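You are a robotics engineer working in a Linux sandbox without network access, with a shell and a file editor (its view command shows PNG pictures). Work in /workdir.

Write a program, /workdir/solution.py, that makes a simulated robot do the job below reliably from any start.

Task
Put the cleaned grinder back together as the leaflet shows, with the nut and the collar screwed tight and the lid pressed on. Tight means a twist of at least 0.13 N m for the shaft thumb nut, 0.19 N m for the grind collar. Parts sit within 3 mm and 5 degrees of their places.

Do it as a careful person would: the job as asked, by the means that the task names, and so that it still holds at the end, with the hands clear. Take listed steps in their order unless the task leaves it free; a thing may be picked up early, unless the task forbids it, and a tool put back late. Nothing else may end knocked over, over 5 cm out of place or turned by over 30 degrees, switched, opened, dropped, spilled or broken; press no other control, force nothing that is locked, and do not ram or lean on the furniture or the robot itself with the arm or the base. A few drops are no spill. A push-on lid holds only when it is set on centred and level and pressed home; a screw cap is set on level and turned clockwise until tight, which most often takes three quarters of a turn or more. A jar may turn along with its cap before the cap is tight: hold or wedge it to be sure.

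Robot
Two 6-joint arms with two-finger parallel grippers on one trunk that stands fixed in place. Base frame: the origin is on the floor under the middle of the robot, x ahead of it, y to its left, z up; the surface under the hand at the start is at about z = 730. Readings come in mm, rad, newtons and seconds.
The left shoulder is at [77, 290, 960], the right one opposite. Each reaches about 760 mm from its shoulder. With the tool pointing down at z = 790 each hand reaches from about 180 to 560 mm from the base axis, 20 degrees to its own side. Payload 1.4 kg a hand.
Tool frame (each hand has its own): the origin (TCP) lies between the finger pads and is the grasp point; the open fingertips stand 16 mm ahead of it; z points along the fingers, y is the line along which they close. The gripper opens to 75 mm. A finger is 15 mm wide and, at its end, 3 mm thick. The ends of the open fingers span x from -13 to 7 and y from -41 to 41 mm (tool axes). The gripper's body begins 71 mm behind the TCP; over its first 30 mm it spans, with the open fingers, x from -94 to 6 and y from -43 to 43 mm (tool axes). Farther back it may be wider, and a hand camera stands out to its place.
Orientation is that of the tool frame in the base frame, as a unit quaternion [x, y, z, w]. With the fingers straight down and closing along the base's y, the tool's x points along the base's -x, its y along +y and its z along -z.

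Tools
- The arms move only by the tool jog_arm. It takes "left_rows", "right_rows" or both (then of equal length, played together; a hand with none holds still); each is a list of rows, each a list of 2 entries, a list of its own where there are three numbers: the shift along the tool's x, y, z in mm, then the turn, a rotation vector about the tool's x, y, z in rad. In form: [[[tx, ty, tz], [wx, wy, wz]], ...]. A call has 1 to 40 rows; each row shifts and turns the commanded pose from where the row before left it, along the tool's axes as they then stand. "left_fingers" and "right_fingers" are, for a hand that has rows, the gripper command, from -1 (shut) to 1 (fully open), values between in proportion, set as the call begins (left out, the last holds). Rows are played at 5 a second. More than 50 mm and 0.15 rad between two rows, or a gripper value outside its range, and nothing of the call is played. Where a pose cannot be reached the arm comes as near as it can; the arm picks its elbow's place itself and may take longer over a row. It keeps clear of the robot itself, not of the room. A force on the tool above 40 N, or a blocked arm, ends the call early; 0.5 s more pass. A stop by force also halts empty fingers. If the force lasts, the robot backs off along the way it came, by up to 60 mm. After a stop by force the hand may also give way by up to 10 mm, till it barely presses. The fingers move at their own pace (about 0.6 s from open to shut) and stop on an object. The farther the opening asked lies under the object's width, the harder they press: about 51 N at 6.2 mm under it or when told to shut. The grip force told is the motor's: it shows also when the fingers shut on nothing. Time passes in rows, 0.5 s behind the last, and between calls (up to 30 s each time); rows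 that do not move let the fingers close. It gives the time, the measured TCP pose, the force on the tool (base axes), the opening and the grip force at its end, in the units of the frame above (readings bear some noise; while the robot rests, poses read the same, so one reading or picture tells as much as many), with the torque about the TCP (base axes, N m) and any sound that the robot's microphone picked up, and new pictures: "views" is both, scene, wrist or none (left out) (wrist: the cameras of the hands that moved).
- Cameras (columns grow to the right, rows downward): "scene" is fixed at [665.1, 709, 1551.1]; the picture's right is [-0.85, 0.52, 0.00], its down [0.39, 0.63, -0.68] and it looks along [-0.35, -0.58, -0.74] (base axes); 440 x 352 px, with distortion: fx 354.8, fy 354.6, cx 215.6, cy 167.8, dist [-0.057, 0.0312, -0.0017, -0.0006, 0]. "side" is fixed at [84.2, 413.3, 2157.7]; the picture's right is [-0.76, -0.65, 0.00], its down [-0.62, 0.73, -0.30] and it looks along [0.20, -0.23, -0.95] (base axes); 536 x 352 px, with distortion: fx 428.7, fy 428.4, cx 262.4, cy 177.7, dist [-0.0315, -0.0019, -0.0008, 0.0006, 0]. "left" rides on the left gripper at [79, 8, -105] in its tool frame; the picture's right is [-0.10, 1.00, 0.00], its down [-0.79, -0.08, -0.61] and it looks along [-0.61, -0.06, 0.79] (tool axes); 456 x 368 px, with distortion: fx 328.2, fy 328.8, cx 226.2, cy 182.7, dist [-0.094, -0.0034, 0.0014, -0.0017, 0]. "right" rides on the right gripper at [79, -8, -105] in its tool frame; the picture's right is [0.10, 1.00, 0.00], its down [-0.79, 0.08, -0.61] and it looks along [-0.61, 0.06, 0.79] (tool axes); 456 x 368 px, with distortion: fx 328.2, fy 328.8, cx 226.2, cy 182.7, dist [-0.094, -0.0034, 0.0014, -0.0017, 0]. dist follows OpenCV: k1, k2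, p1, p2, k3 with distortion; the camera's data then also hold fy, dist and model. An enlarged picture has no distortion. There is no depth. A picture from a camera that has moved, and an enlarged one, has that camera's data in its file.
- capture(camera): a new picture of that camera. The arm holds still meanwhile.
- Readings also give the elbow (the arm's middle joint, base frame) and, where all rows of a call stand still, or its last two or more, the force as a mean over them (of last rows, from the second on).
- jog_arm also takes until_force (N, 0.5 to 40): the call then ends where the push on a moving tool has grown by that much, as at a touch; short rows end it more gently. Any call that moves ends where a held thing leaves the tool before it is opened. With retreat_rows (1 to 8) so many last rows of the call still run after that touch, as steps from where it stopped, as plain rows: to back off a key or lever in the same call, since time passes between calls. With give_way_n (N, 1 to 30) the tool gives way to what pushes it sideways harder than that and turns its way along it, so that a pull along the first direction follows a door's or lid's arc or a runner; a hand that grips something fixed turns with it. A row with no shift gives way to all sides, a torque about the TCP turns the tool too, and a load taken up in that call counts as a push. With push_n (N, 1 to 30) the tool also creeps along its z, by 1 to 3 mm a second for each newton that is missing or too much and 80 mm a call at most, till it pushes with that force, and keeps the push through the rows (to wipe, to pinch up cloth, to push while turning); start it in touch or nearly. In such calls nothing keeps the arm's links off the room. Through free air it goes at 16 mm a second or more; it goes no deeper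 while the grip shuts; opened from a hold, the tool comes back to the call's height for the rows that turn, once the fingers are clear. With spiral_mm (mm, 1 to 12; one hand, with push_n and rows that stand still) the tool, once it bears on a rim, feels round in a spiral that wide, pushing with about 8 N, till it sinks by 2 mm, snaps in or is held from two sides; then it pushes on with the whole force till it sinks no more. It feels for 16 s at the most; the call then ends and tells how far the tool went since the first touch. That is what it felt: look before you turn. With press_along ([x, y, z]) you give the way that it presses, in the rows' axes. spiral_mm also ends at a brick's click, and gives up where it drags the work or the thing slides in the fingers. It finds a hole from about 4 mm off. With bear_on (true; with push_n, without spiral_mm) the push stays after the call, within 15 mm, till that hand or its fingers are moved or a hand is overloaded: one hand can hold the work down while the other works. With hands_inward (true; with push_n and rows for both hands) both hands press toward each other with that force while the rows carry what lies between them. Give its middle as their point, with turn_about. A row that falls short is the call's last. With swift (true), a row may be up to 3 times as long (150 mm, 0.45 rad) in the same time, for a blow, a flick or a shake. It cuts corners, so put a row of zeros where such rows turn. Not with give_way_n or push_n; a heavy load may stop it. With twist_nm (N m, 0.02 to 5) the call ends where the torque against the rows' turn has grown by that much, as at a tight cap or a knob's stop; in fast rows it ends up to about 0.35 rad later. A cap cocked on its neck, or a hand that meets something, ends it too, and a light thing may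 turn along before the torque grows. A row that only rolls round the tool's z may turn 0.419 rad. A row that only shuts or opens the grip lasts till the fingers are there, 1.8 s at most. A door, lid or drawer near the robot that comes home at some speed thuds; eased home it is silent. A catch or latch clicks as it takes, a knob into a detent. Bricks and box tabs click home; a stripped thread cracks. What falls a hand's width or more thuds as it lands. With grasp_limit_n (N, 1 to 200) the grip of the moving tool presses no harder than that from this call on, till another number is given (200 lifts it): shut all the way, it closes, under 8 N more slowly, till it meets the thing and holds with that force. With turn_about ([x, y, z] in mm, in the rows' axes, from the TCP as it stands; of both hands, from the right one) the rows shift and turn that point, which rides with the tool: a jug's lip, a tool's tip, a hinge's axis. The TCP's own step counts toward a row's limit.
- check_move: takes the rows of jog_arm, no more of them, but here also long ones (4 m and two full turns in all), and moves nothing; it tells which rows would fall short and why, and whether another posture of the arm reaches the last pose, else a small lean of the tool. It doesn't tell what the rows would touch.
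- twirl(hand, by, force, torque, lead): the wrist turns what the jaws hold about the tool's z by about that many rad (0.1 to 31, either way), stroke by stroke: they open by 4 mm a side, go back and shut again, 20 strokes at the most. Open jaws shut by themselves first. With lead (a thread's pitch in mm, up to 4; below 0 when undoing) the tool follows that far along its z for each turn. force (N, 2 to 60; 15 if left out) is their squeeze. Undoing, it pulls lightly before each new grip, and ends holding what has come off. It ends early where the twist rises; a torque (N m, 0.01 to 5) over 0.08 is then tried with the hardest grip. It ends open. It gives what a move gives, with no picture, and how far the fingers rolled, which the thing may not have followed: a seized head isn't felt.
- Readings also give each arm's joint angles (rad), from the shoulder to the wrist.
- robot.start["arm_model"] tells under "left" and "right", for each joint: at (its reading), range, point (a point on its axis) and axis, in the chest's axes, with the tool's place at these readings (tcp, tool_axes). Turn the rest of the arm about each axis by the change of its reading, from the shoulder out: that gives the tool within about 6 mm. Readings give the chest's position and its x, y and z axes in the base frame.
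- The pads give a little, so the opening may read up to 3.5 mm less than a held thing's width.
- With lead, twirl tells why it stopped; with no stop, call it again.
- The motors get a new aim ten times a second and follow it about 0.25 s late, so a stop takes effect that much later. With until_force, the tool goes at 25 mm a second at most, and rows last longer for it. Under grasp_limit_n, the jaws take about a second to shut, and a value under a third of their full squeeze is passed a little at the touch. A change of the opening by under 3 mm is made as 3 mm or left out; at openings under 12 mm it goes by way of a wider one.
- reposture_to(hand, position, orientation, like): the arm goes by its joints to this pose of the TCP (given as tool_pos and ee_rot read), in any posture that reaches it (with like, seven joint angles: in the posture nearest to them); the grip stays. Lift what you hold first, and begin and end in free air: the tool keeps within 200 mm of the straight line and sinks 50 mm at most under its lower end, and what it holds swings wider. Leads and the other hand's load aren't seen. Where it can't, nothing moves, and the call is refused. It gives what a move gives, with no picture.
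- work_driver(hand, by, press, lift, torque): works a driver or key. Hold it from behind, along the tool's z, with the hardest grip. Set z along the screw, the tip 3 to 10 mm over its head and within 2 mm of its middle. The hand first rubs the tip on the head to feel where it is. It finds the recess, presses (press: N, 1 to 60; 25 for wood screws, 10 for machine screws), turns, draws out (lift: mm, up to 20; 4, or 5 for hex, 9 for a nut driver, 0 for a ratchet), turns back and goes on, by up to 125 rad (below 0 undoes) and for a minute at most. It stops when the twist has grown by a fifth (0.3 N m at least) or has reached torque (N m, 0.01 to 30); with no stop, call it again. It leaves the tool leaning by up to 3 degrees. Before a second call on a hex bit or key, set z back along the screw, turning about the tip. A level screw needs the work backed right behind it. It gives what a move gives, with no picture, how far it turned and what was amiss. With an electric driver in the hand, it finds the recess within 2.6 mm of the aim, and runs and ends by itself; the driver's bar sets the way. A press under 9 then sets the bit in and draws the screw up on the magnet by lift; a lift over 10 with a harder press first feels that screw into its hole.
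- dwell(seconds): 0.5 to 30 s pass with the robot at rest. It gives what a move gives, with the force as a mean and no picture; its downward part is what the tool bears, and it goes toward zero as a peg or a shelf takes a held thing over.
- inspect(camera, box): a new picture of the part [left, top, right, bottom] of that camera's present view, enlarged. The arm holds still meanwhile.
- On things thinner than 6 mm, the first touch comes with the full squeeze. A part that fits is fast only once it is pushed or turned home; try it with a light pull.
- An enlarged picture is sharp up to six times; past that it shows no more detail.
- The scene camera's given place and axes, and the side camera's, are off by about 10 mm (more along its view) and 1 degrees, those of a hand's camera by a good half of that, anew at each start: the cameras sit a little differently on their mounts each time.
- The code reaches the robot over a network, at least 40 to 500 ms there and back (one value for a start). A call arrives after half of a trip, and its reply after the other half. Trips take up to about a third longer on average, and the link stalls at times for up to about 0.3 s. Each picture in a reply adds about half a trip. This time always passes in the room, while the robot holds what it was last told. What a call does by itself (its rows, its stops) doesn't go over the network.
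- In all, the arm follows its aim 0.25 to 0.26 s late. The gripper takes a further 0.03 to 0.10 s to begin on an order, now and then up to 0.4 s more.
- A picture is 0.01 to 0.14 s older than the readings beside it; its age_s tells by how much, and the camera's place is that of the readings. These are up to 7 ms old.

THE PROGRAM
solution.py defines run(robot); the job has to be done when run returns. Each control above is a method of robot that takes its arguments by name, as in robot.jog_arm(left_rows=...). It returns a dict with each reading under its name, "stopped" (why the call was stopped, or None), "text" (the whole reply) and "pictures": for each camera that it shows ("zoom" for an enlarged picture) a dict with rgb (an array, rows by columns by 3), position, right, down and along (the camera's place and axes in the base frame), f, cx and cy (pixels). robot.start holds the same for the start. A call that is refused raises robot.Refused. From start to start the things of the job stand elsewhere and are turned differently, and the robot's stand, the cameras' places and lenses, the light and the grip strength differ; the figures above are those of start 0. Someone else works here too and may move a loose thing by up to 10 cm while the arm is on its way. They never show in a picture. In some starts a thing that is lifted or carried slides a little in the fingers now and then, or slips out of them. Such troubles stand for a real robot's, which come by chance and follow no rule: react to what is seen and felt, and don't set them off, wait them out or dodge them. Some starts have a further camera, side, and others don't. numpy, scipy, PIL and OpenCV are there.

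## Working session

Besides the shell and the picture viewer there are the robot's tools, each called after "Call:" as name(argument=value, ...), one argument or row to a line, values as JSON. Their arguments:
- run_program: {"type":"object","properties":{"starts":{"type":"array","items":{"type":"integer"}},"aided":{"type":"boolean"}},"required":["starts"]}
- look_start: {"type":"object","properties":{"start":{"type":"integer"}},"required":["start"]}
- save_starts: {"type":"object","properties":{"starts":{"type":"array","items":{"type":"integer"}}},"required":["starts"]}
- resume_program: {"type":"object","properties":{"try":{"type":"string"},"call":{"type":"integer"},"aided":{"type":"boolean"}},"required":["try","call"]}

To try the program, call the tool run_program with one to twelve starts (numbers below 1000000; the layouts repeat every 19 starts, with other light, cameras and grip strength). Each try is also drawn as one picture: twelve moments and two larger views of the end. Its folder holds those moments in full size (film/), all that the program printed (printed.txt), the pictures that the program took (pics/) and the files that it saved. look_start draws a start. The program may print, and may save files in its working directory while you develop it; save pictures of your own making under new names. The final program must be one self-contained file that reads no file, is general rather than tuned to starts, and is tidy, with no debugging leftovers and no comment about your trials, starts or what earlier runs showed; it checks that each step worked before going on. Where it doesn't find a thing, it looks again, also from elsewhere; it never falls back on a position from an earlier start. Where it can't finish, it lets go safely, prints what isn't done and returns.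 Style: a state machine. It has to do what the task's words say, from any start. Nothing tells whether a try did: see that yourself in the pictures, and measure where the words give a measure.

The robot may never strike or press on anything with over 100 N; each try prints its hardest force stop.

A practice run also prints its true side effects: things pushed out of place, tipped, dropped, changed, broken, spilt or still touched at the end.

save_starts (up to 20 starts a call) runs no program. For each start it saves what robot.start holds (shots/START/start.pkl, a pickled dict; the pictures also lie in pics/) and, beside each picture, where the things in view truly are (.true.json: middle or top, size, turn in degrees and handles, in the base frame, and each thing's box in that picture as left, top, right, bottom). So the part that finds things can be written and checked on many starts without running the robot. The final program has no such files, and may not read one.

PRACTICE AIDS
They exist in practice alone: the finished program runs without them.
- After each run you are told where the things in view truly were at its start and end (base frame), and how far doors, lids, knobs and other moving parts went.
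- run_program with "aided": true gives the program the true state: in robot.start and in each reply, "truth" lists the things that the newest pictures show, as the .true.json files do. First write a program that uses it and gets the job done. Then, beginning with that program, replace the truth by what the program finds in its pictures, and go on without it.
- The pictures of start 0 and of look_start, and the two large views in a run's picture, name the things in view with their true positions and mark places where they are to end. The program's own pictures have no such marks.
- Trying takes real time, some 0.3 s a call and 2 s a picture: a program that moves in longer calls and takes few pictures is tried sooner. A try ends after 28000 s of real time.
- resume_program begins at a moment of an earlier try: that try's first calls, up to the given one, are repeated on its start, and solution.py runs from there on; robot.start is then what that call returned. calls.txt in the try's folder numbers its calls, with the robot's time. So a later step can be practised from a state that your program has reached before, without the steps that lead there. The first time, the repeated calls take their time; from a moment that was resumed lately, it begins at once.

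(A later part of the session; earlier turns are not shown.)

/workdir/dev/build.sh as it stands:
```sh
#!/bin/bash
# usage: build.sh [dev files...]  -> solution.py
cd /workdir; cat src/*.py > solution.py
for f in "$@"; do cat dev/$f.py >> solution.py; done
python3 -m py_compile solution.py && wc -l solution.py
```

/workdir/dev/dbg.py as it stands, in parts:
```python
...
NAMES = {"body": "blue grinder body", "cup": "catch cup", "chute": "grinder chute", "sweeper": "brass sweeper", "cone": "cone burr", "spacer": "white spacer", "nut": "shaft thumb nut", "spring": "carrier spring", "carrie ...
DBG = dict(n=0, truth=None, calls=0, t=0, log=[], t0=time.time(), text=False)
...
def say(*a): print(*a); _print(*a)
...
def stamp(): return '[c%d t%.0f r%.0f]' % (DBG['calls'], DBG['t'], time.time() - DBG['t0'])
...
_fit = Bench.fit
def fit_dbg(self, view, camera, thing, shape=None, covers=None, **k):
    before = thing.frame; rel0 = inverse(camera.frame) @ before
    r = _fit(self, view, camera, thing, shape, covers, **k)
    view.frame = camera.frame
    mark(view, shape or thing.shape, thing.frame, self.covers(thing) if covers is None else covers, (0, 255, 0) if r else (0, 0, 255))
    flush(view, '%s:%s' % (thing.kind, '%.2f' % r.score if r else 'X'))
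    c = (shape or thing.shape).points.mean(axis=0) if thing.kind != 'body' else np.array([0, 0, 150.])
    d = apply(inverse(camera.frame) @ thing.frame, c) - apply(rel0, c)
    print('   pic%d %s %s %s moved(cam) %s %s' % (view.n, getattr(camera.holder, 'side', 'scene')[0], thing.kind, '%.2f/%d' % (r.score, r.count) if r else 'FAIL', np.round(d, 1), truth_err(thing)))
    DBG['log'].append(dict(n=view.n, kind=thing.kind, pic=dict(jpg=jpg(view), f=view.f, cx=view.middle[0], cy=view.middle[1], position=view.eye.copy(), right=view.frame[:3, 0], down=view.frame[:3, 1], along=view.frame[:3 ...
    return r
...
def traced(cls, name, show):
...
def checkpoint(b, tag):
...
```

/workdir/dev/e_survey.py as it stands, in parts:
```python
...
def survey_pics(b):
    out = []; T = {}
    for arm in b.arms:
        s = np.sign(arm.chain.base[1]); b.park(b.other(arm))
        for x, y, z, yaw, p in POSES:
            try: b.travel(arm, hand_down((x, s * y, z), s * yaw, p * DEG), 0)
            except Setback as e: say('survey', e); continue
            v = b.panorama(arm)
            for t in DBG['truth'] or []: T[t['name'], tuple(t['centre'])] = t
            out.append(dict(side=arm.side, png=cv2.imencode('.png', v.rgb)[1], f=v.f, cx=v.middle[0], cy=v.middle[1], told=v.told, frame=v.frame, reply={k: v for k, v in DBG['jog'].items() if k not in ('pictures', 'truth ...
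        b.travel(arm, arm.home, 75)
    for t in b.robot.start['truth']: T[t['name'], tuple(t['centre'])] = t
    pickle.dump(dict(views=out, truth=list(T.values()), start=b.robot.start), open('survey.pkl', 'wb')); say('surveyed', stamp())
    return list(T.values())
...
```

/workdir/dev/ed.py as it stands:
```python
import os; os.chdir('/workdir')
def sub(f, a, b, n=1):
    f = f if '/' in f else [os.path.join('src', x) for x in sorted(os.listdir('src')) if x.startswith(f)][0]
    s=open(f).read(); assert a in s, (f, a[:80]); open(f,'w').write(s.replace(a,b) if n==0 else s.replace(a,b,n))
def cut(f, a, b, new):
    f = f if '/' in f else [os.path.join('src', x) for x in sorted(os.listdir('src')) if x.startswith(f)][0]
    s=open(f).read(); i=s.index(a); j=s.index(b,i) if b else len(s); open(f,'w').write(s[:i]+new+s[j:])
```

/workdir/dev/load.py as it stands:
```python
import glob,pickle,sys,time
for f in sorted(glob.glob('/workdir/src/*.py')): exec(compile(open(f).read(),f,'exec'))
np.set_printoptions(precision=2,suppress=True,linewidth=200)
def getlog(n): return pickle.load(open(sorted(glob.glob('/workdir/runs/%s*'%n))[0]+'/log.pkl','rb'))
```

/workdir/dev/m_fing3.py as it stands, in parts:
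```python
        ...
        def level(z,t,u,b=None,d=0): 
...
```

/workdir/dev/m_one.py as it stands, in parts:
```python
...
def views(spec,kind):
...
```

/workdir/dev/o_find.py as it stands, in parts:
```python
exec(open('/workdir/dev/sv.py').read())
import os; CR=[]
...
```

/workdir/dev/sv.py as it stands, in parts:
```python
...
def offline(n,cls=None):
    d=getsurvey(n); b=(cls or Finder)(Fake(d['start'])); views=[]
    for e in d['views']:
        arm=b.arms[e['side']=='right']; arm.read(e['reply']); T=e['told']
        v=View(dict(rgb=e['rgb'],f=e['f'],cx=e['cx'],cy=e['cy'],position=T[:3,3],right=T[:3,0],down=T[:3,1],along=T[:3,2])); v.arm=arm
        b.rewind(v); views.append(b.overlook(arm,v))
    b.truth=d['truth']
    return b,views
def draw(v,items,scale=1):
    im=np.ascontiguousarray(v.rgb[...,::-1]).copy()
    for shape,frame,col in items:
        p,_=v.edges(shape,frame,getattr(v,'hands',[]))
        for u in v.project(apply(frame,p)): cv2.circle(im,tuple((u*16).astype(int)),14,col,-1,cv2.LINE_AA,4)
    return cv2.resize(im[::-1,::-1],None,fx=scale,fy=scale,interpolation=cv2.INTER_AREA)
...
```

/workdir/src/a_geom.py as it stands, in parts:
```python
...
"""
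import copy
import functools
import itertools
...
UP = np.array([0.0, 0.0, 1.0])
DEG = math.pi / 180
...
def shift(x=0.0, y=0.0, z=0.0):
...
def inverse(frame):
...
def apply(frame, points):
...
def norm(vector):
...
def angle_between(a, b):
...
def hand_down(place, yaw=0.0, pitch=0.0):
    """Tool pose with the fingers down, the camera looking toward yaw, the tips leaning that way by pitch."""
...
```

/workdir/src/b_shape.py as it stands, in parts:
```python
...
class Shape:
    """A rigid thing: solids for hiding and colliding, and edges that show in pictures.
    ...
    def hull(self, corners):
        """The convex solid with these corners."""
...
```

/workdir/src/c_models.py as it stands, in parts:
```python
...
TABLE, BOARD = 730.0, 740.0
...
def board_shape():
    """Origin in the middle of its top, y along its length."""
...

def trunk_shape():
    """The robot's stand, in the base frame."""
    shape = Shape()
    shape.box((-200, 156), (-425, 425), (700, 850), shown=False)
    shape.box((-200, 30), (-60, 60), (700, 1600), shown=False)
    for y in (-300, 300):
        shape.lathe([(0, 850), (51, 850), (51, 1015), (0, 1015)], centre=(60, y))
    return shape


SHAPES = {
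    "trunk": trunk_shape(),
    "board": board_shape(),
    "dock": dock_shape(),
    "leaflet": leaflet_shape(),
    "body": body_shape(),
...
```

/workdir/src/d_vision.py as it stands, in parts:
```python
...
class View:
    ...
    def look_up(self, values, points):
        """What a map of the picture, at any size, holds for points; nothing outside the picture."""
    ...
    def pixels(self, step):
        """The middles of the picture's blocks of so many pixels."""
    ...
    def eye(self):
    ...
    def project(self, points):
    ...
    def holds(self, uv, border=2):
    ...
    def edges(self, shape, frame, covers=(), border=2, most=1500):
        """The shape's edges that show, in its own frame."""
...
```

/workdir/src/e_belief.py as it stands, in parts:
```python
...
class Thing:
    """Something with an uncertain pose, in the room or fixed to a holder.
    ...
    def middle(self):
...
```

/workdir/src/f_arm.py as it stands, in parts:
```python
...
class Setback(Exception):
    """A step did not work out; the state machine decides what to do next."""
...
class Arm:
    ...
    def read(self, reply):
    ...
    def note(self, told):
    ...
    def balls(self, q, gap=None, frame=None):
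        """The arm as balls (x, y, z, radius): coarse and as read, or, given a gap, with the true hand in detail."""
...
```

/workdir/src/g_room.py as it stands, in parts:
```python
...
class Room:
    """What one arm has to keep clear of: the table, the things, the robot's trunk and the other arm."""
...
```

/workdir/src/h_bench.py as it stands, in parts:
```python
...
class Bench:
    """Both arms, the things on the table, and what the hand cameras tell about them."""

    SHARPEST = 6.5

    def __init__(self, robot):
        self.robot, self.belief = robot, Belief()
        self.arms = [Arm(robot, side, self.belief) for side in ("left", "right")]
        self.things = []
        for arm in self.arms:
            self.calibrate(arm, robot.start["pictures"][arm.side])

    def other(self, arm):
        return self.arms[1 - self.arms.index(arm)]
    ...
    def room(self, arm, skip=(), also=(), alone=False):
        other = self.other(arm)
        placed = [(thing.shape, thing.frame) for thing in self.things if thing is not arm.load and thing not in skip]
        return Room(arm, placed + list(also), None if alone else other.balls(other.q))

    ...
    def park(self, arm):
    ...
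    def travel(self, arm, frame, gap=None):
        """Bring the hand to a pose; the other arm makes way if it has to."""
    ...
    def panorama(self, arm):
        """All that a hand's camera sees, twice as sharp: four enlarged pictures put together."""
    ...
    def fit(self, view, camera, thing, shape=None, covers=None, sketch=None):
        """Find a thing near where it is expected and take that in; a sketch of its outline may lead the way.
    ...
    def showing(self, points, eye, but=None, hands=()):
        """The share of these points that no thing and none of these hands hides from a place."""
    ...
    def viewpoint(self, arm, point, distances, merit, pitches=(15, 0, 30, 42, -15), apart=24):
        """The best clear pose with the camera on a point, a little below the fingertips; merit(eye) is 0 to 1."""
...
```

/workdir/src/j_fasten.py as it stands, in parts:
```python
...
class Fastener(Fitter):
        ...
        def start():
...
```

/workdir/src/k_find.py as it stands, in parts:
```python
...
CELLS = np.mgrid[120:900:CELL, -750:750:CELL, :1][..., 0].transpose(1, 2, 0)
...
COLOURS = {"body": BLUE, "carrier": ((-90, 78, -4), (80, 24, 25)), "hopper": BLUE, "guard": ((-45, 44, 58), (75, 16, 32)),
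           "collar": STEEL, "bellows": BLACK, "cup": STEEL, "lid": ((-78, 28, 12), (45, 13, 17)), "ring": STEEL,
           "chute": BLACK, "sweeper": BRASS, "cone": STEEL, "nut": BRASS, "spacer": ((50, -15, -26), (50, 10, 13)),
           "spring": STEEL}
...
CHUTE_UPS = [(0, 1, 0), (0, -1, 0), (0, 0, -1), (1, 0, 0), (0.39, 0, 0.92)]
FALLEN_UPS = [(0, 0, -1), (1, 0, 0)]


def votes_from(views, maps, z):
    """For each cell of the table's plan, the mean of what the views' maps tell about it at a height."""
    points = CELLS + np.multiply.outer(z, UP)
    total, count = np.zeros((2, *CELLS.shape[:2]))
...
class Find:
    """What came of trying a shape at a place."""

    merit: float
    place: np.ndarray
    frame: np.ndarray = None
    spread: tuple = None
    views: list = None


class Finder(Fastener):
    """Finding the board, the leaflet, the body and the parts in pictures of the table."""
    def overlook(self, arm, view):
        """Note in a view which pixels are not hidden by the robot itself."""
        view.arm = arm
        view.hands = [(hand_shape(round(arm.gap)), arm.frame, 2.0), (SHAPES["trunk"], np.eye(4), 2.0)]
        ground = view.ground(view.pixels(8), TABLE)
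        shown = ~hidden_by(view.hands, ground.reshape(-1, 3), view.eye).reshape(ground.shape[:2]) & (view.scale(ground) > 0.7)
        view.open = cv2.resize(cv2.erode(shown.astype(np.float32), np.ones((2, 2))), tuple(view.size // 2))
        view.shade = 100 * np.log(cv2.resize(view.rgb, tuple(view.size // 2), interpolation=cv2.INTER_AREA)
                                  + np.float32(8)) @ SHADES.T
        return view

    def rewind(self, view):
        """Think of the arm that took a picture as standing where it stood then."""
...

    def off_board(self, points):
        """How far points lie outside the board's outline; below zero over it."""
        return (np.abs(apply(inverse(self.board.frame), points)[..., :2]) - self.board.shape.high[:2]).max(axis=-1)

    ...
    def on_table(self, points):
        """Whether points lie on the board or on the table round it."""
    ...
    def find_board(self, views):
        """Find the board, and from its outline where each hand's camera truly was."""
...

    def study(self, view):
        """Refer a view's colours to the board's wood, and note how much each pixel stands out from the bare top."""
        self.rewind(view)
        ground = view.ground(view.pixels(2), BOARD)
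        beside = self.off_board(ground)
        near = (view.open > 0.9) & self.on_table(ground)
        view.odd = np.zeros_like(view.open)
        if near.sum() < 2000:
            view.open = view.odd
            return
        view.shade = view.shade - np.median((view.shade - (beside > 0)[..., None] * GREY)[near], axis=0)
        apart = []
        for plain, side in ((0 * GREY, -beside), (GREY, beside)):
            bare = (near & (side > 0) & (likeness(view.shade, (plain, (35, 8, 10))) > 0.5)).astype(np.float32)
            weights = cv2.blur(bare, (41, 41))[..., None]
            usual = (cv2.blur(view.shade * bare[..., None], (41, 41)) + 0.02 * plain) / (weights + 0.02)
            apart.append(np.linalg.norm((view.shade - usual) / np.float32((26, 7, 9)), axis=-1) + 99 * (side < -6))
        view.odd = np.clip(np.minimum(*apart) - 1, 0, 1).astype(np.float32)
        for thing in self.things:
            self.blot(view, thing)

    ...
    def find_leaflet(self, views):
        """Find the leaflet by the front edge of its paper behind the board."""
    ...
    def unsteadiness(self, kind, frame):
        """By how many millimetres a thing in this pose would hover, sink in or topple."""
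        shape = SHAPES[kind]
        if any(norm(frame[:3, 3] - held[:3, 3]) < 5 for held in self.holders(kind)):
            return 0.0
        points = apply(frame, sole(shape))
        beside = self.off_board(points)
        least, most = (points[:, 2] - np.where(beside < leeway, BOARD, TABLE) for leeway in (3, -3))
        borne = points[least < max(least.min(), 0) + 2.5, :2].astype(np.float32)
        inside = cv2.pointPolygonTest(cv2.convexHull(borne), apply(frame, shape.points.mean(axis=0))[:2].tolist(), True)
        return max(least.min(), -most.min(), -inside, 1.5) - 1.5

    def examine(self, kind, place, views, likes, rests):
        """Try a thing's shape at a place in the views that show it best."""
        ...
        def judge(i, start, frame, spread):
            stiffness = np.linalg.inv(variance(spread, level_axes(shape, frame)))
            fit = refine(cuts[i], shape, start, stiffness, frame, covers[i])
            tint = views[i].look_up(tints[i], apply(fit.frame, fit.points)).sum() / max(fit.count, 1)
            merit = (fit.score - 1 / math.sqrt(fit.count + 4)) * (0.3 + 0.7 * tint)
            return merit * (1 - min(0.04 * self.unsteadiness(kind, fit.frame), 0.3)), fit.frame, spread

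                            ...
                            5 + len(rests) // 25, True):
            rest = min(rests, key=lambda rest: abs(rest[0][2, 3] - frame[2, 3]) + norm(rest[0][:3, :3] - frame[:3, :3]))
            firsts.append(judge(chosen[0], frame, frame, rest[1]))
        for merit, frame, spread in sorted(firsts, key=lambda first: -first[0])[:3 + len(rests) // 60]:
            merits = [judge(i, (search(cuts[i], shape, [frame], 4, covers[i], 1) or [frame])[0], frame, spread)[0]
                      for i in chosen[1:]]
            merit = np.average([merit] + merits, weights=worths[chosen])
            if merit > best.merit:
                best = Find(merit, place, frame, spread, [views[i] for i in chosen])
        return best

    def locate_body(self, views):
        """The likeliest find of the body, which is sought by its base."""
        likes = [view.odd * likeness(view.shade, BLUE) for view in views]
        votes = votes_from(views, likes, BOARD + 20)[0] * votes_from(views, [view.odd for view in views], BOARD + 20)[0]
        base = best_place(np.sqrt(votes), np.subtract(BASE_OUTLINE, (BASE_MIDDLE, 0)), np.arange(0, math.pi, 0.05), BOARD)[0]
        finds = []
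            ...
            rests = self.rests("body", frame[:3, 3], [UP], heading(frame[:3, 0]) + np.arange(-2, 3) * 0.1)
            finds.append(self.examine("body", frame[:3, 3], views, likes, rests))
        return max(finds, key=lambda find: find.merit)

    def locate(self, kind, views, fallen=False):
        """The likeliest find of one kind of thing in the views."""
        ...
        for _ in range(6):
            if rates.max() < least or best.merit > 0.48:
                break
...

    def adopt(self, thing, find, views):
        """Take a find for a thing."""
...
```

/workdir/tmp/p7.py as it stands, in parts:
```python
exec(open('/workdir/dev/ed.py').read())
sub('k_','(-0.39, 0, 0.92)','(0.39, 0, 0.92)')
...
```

View /workdir/tmp/a.png

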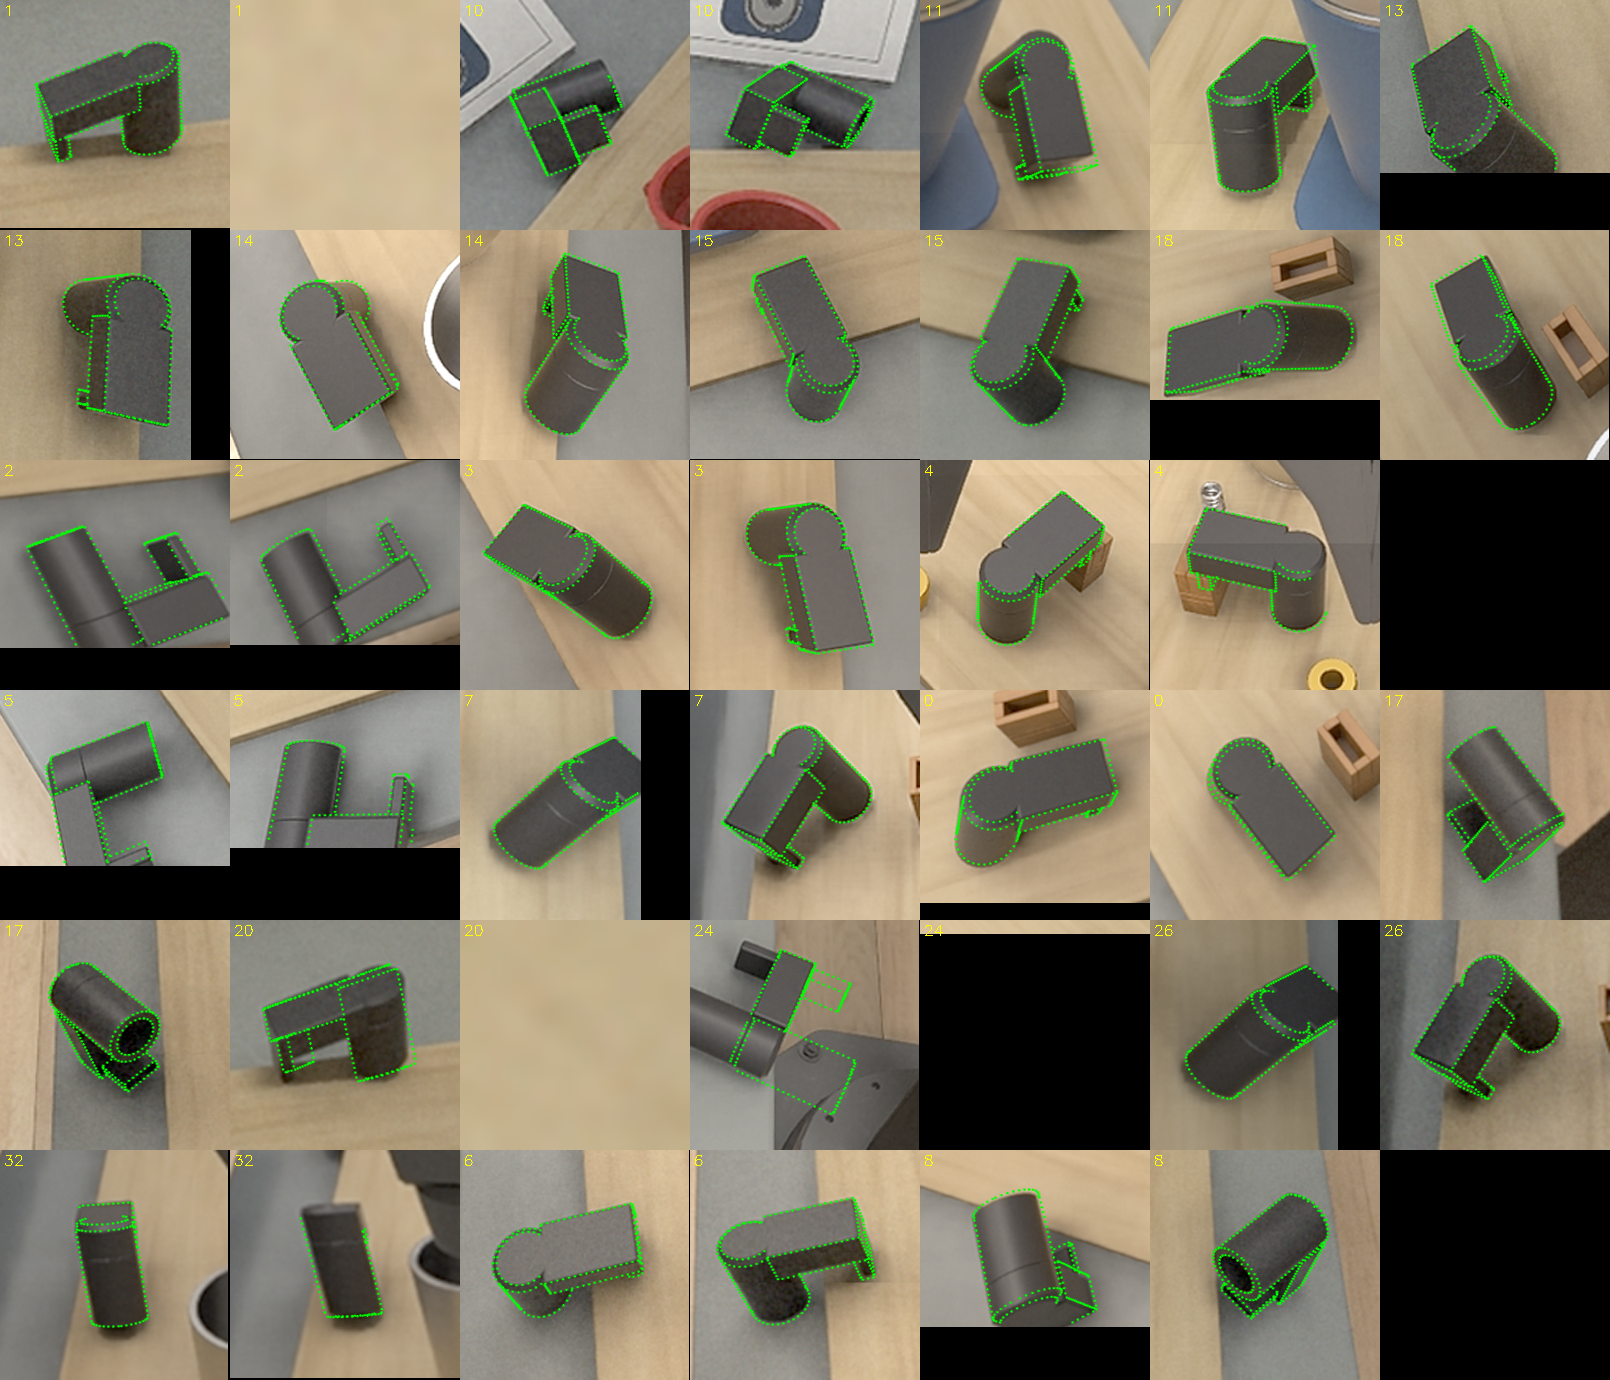

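```bash
cd /workdir; cat > tmp/p8.py <<'EOF'
exec(open('/workdir/dev/ed.py').read())
sub('k_','''            merit = (fit.score - 1 / math.sqrt(fit.count + 4)) * (0.3 + 0.7 * tint)
''','''            whole = len(cuts[i].edges(shape, fit.frame, (), -1000)[0])
            merit = (fit.score - 1 / math.sqrt(fit.count + 4)) * (0.3 + 0.7 * tint) * min(1, fit.count / (0.55 * whole + 1))
''')
sub('k_','''        if any(norm(frame[:3, 3] - held''','''        if kind == "body" or any(norm(frame[:3, 3] - held''')
sub('k_','''finds.append(self.examine("body", frame[:3, 3], views, likes, rests))''','''finds.append(self.examine("body", frame[:3, 3], views, [view.odd for view in views], rests))''')
sub('k_','''best = Find(merit, place, frame, spread, [views[i] for i in chosen])''','''best = Find(merit, place, worths[chosen].sum(), frame, spread, [views[i] for i in chosen])''')
sub('k_','''    place: np.ndarray
    frame''','''    place: np.ndarray
    shown: float = 0.0
    frame''')
sub('k_','''            if rates.max() < least or best.merit > 0.48:''','''            if rates.max() < least or best.merit > 0.48 and radius > 12:''')
open('src/k_find.py','a').write('''
    def view_from(self, arm, frame):
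        self.travel(arm, frame, 0)
        return self.overlook(arm, self.panorama(arm))

    def peer(self, place, views):
        """One more view of a place, from a side that these views do not have; None if no hand gets there."""
        around = place + 22 * np.vstack([np.eye(3)[:2], -np.eye(3)[:2], UP])
        sides = [view.eye - place for view in views if view.look_up(view.open, around).mean() > 0.5]

        def merit(eye):
            fresh = min((angle_between(eye - place, side) for side in sides), default=1)
            return self.showing(around, eye) * min(1, 0.3 + 1.5 * fresh)

        for arm in sorted((arm for arm in self.arms if not arm.load), key=lambda arm: norm(place - arm.chain.base)):
            frame = self.viewpoint(arm, place, (290, 350, 230), merit)
            if frame is not None:
                try:
                    view = self.view_from(arm, frame)
                except Setback:
                    continue
                self.fit(view.cut(), arm.camera, self.board)
                self.study(view)
                return view
        return None

    def gather(self, missing, views, hope, fallen=False):
        """Find the missing things.  Doubtful finds get a closer look, and then the places that were seen least.

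        `hope` tells for each cell of the table's plan how likely they are there.
        """
        cells, closely = CELLS + (BOARD + 8) * UP, []
        for _ in range(14):
            doubtful = []
            for thing in list(missing):
                find = self.locate(thing.kind, views, fallen or len(closely) > 7)
                looks = sum(norm(find.place - place) < 40 for place in closely) if find.merit else 0
                if find.merit > 0.47 - 0.06 * min(looks, 2) and find.shown > 2.2 - looks:
                    missing.remove(thing)
                    self.adopt(thing, find, views)
                elif find.merit > 0.25 and looks < 2:
                    doubtful.append(find)
            if not missing:
                return
            self.unknown = 175 if self.body in missing else 60
            unseen = hope * self.on_table(cells) * np.exp(-2 * votes_from(views, [view.odd for view in views], BOARD + 8)[1])
            place = cells.reshape(-1, 3)[cv2.GaussianBlur(unseen, (0, 0), 7).argmax()]
            if doubtful and (len(closely) % 2 or max(find.merit for find in doubtful) > 0.33):
                place = max(doubtful, key=lambda find: find.merit).place
            hope = hope * np.clip(np.linalg.norm(cells - place, axis=-1) / 120, 0.15, 1)
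            closely.append(place)
            views += filter(None, [self.peer(place, views)])
        raise Setback("not found: " + ", ".join(thing.kind for thing in missing))

    def survey(self):
        """Look over the whole table with both hands, and find everything."""
        views, self.unknown = [], 175
        for arm in self.arms:
            self.park(self.other(arm))
            side = np.sign(arm.chain.base[1])
            for x, y, z, yaw, pitch in LOOKOUTS:
                with contextlib.suppress(Setback):
                    views.append(self.view_from(arm, hand_down((x, side * y, z), side * yaw, pitch * DEG)))
        self.find_board(views)
        for view in views:
            self.study(view)
        self.find_leaflet(views)
        self.parts = [Thing(self.belief, kind, np.eye(4), [1] * 6) for kind in [*COLOURS, "spring", "spring"]]
        self.body = self.parts.pop(0)
        self.gather([self.body, *self.parts], views, np.clip((130 - self.off_board(CELLS)) / 80, 0, 1))
        self.resume()

    def seek(self, thing):
        """Find a thing that has been moved or has fallen."""
        hope = np.exp(-0.5 * (np.linalg.norm(CELLS[..., :2] - thing.middle[:2], axis=-1) / 90) ** 2)
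        if thing in self.things:
            self.things.remove(thing)
        self.gather([thing], [], hope + 0.01, True)
        self.resume()

    def resume(self):
        """Everything is known again, and the arms are where they are now."""
        self.unknown = 0
        for arm in self.arms:
            arm.note(arm.latest)
''')
sub('k_','''FALLEN_UPS = [(0, 0, -1), (1, 0, 0)]
''','''FALLEN_UPS = [(0, 0, -1), (1, 0, 0)]

# Where the left hand looks from at first, the right one in mirror: x, y, z, yaw, and pitch in degrees.
LOOKOUTS = [(370, 420, 965, 1.0, 0), (310, 290, 980, 0, -5), (380, 330, 965, -1.2, 0),
            (350, 160, 965, 1.0, 0), (290, 110, 980, -0.2, -5), (330, 130, 965, -1.3, 0)]
''')
sub('a_','import copy\n','import contextlib\nimport copy\n')
EOF
python3 tmp/p8.py; grep -n "rewind" src/*.py
```

```text
src/k_find.py:93:    def rewind(self, view):
src/k_find.py:131:        self.rewind(view)
src/k_find.py:141:        self.rewind(view)
src/k_find.py:289:            self.rewind(view)
```

```bash
cd /workdir; cat > tmp/p9.py <<'EOF'
exec(open('/workdir/dev/ed.py').read())
cut('k_','    def rewind(self','    def off_board','''    @contextlib.contextmanager
    def back_at(self, view):
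        """For a while, think of the arm that took a picture as standing where it stood then."""
        arm, told = view.arm, view.arm.told
        arm.note(view.told @ inverse(arm.camera.anchor))
        arm.play = view.play
        view.frame = arm.camera.frame
        yield
        arm.note(told)

''')
sub('k_','        view.arm = arm\n','        view.arm, view.play = arm, arm.play\n')
cut('k_','        self.rewind(view)\n        inner','    def study','''        with self.back_at(view):
            inner = view.project(apply(self.board.frame, np.mgrid[-120:121:20, -380:381:20, :1].reshape(3, -1).T))
            inner = inner[view.holds(inner)].astype(int)
            mask = ndimage.binary_fill_holes(np.isin(patches, np.setdiff1d(patches[inner[:, 1], inner[:, 0]], 0)))
            sketch = view.cut()
            sketch.tone = cv2.GaussianBlur(np.dstack([mask] * 3) * np.float32(100), (0, 0), 1)
            return self.fit(view.cut(), view.arm.camera, self.board, covers=view.hands, sketch=sketch)

''')
sub('k_','''        self.rewind(view)
        ground = view.ground(view.pixels(2), BOARD)''','''        with self.back_at(view):
            ground = view.ground(view.pixels(2), BOARD)''')
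sub('k_','''            self.rewind(view)
            self.fit(view.cut(thing.middle, norm(thing.shape.high - thing.shape.low)), view.arm.camera, thing,
                     covers=view.hands + self.covers(thing, ())[:-1])''','''            with self.back_at(view):
                self.fit(view.cut(thing.middle, norm(thing.shape.high - thing.shape.low)), view.arm.camera, thing,
                         covers=view.hands + self.covers(thing, ())[:-1])''')
cut('k_','\n    def resume',None,'')
sub('k_','        self.resume()\n','',0)
sub('k_','''            if not missing:
                return
            self.unknown = 175 if self.body in missing else 60
''','''            self.unknown = max((thing.shape.high[2] + 10 for thing in missing), default=0)
            if not missing:
                return
''')
sub('k_','views, self.unknown = [], 175','views, self.unknown = [], SHAPES["body"].high[2]')
sub('h_','        self.things = []\n','        self.things, self.unknown = [], 0\n')
sub('h_','''        return Room(arm, placed + list(also), None if alone else other.balls(other.q))''','''        if self.unknown:
            placed.append((SHAPES["unseen"], shift(z=BOARD + self.unknown)))
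        return Room(arm, placed + list(also), None if alone else other.balls(other.q))''')
sub('h_','''    """Both arms, the things on the table, and what the hand cameras tell about them."""
''','''    """Both arms, the things on the table, and what the hand cameras tell about them.

    While things are missing, the arms stay above them: `unknown` is how far they may rise over the board.
    """
''')
sub('c_','''def trunk_shape''','''def unseen_shape():
    """All that lies on the table below a level."""
    shape = Shape()
    shape.hull(list(itertools.product((170, 1000), (-800, 800), (-300, 0))))
    return shape


def trunk_shape''')
sub('c_','    "board": board_shape(),','    "unseen": unseen_shape(),\n    "board": board_shape(),')
sub('dev/sv.py',"b.rewind(v); views.append","arm.note(T@inverse(arm.camera.anchor)); v.frame=arm.camera.frame; views.append")
sub('dev/sv.py',"def draw","""def rewind(b,v):
    with b.back_at(v): pass
Finder.rewind=rewind
def draw""")
EOF
python3 tmp/p9.py; cat > dev/e_find.py <<'EOF'

LIMIT = 1200
traced(Finder, 'locate', lambda s, f, t, kind, *a: '%s %.2f shown %.1f at %s %.1fs' % (kind, f.merit, f.shown, f.place, t))
traced(Finder, 'peer', lambda s, v, t, place, *a: '%s %s %s' % (place, v and v.arm.side, stamp()))
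ALL = {}
_pan = Bench.panorama
def pan(self, arm):
    v = _pan(self, arm); DBG['pan'] = DBG.get('pan', 0) + 1; os.makedirs('pan', exist_ok=True)
    cv2.imwrite('pan/%02d.jpg' % DBG['pan'], v.rgb[::-1, ::-1, ::-1], [1, 92])
    for t in DBG['truth'] or []: ALL[t['name'], tuple(t['centre'])] = t
    return v
Bench.panorama = pan
def report(b):
    DBG['truth'] = list(ALL.values()); errs = []
    for th in [b.body] + b.parts:
        ts = [t for t in DBG['truth'] if t['name'] == NAMES[th.kind]]
        m = apply(th.frame, (38.7, 0, 87)) if th.kind == 'body' else th.middle
        if ts: t = min(ts, key=lambda t: norm(m - t['centre'])); errs.append((th.kind, m - t['centre'], angle_between(th.frame[:3, 2], UP) / DEG, t['tilt']))
    med = np.median([e[1] for e in errs], axis=0)
    say('surveyed', DBG['pan'], 'views', stamp(), 'gauge', med, [(k, (e - med).round().tolist(), round(a), c) for k, e, a, c in errs if norm(e - med) > 4 or abs(a - c) > 4])
def work(robot):
    for t in robot.start['truth']: ALL[t['name'], tuple(t['centre'])] = t
    b = Finder(robot); b.survey(); report(b); checkpoint(b, 'survey')
EOF
sed -i 's/^def fit_dbg(self, view, camera, thing, shape=None, covers=None, \*\*k):/def fit_dbg(self, view, camera, thing, shape=None, covers=None, **k):\n    if hasattr(view, "hands") or thing.kind == "board": return _fit(self, view, camera, thing, shape, covers, **k)/' dev/dbg.py; dev/build.sh dbg e_common e_find; free -m
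```

```text
2476 solution.py
               total        used        free      shared  buff/cache   available
Mem:            3984         333        3402          13         479        3651
Swap:              0           0           0
```

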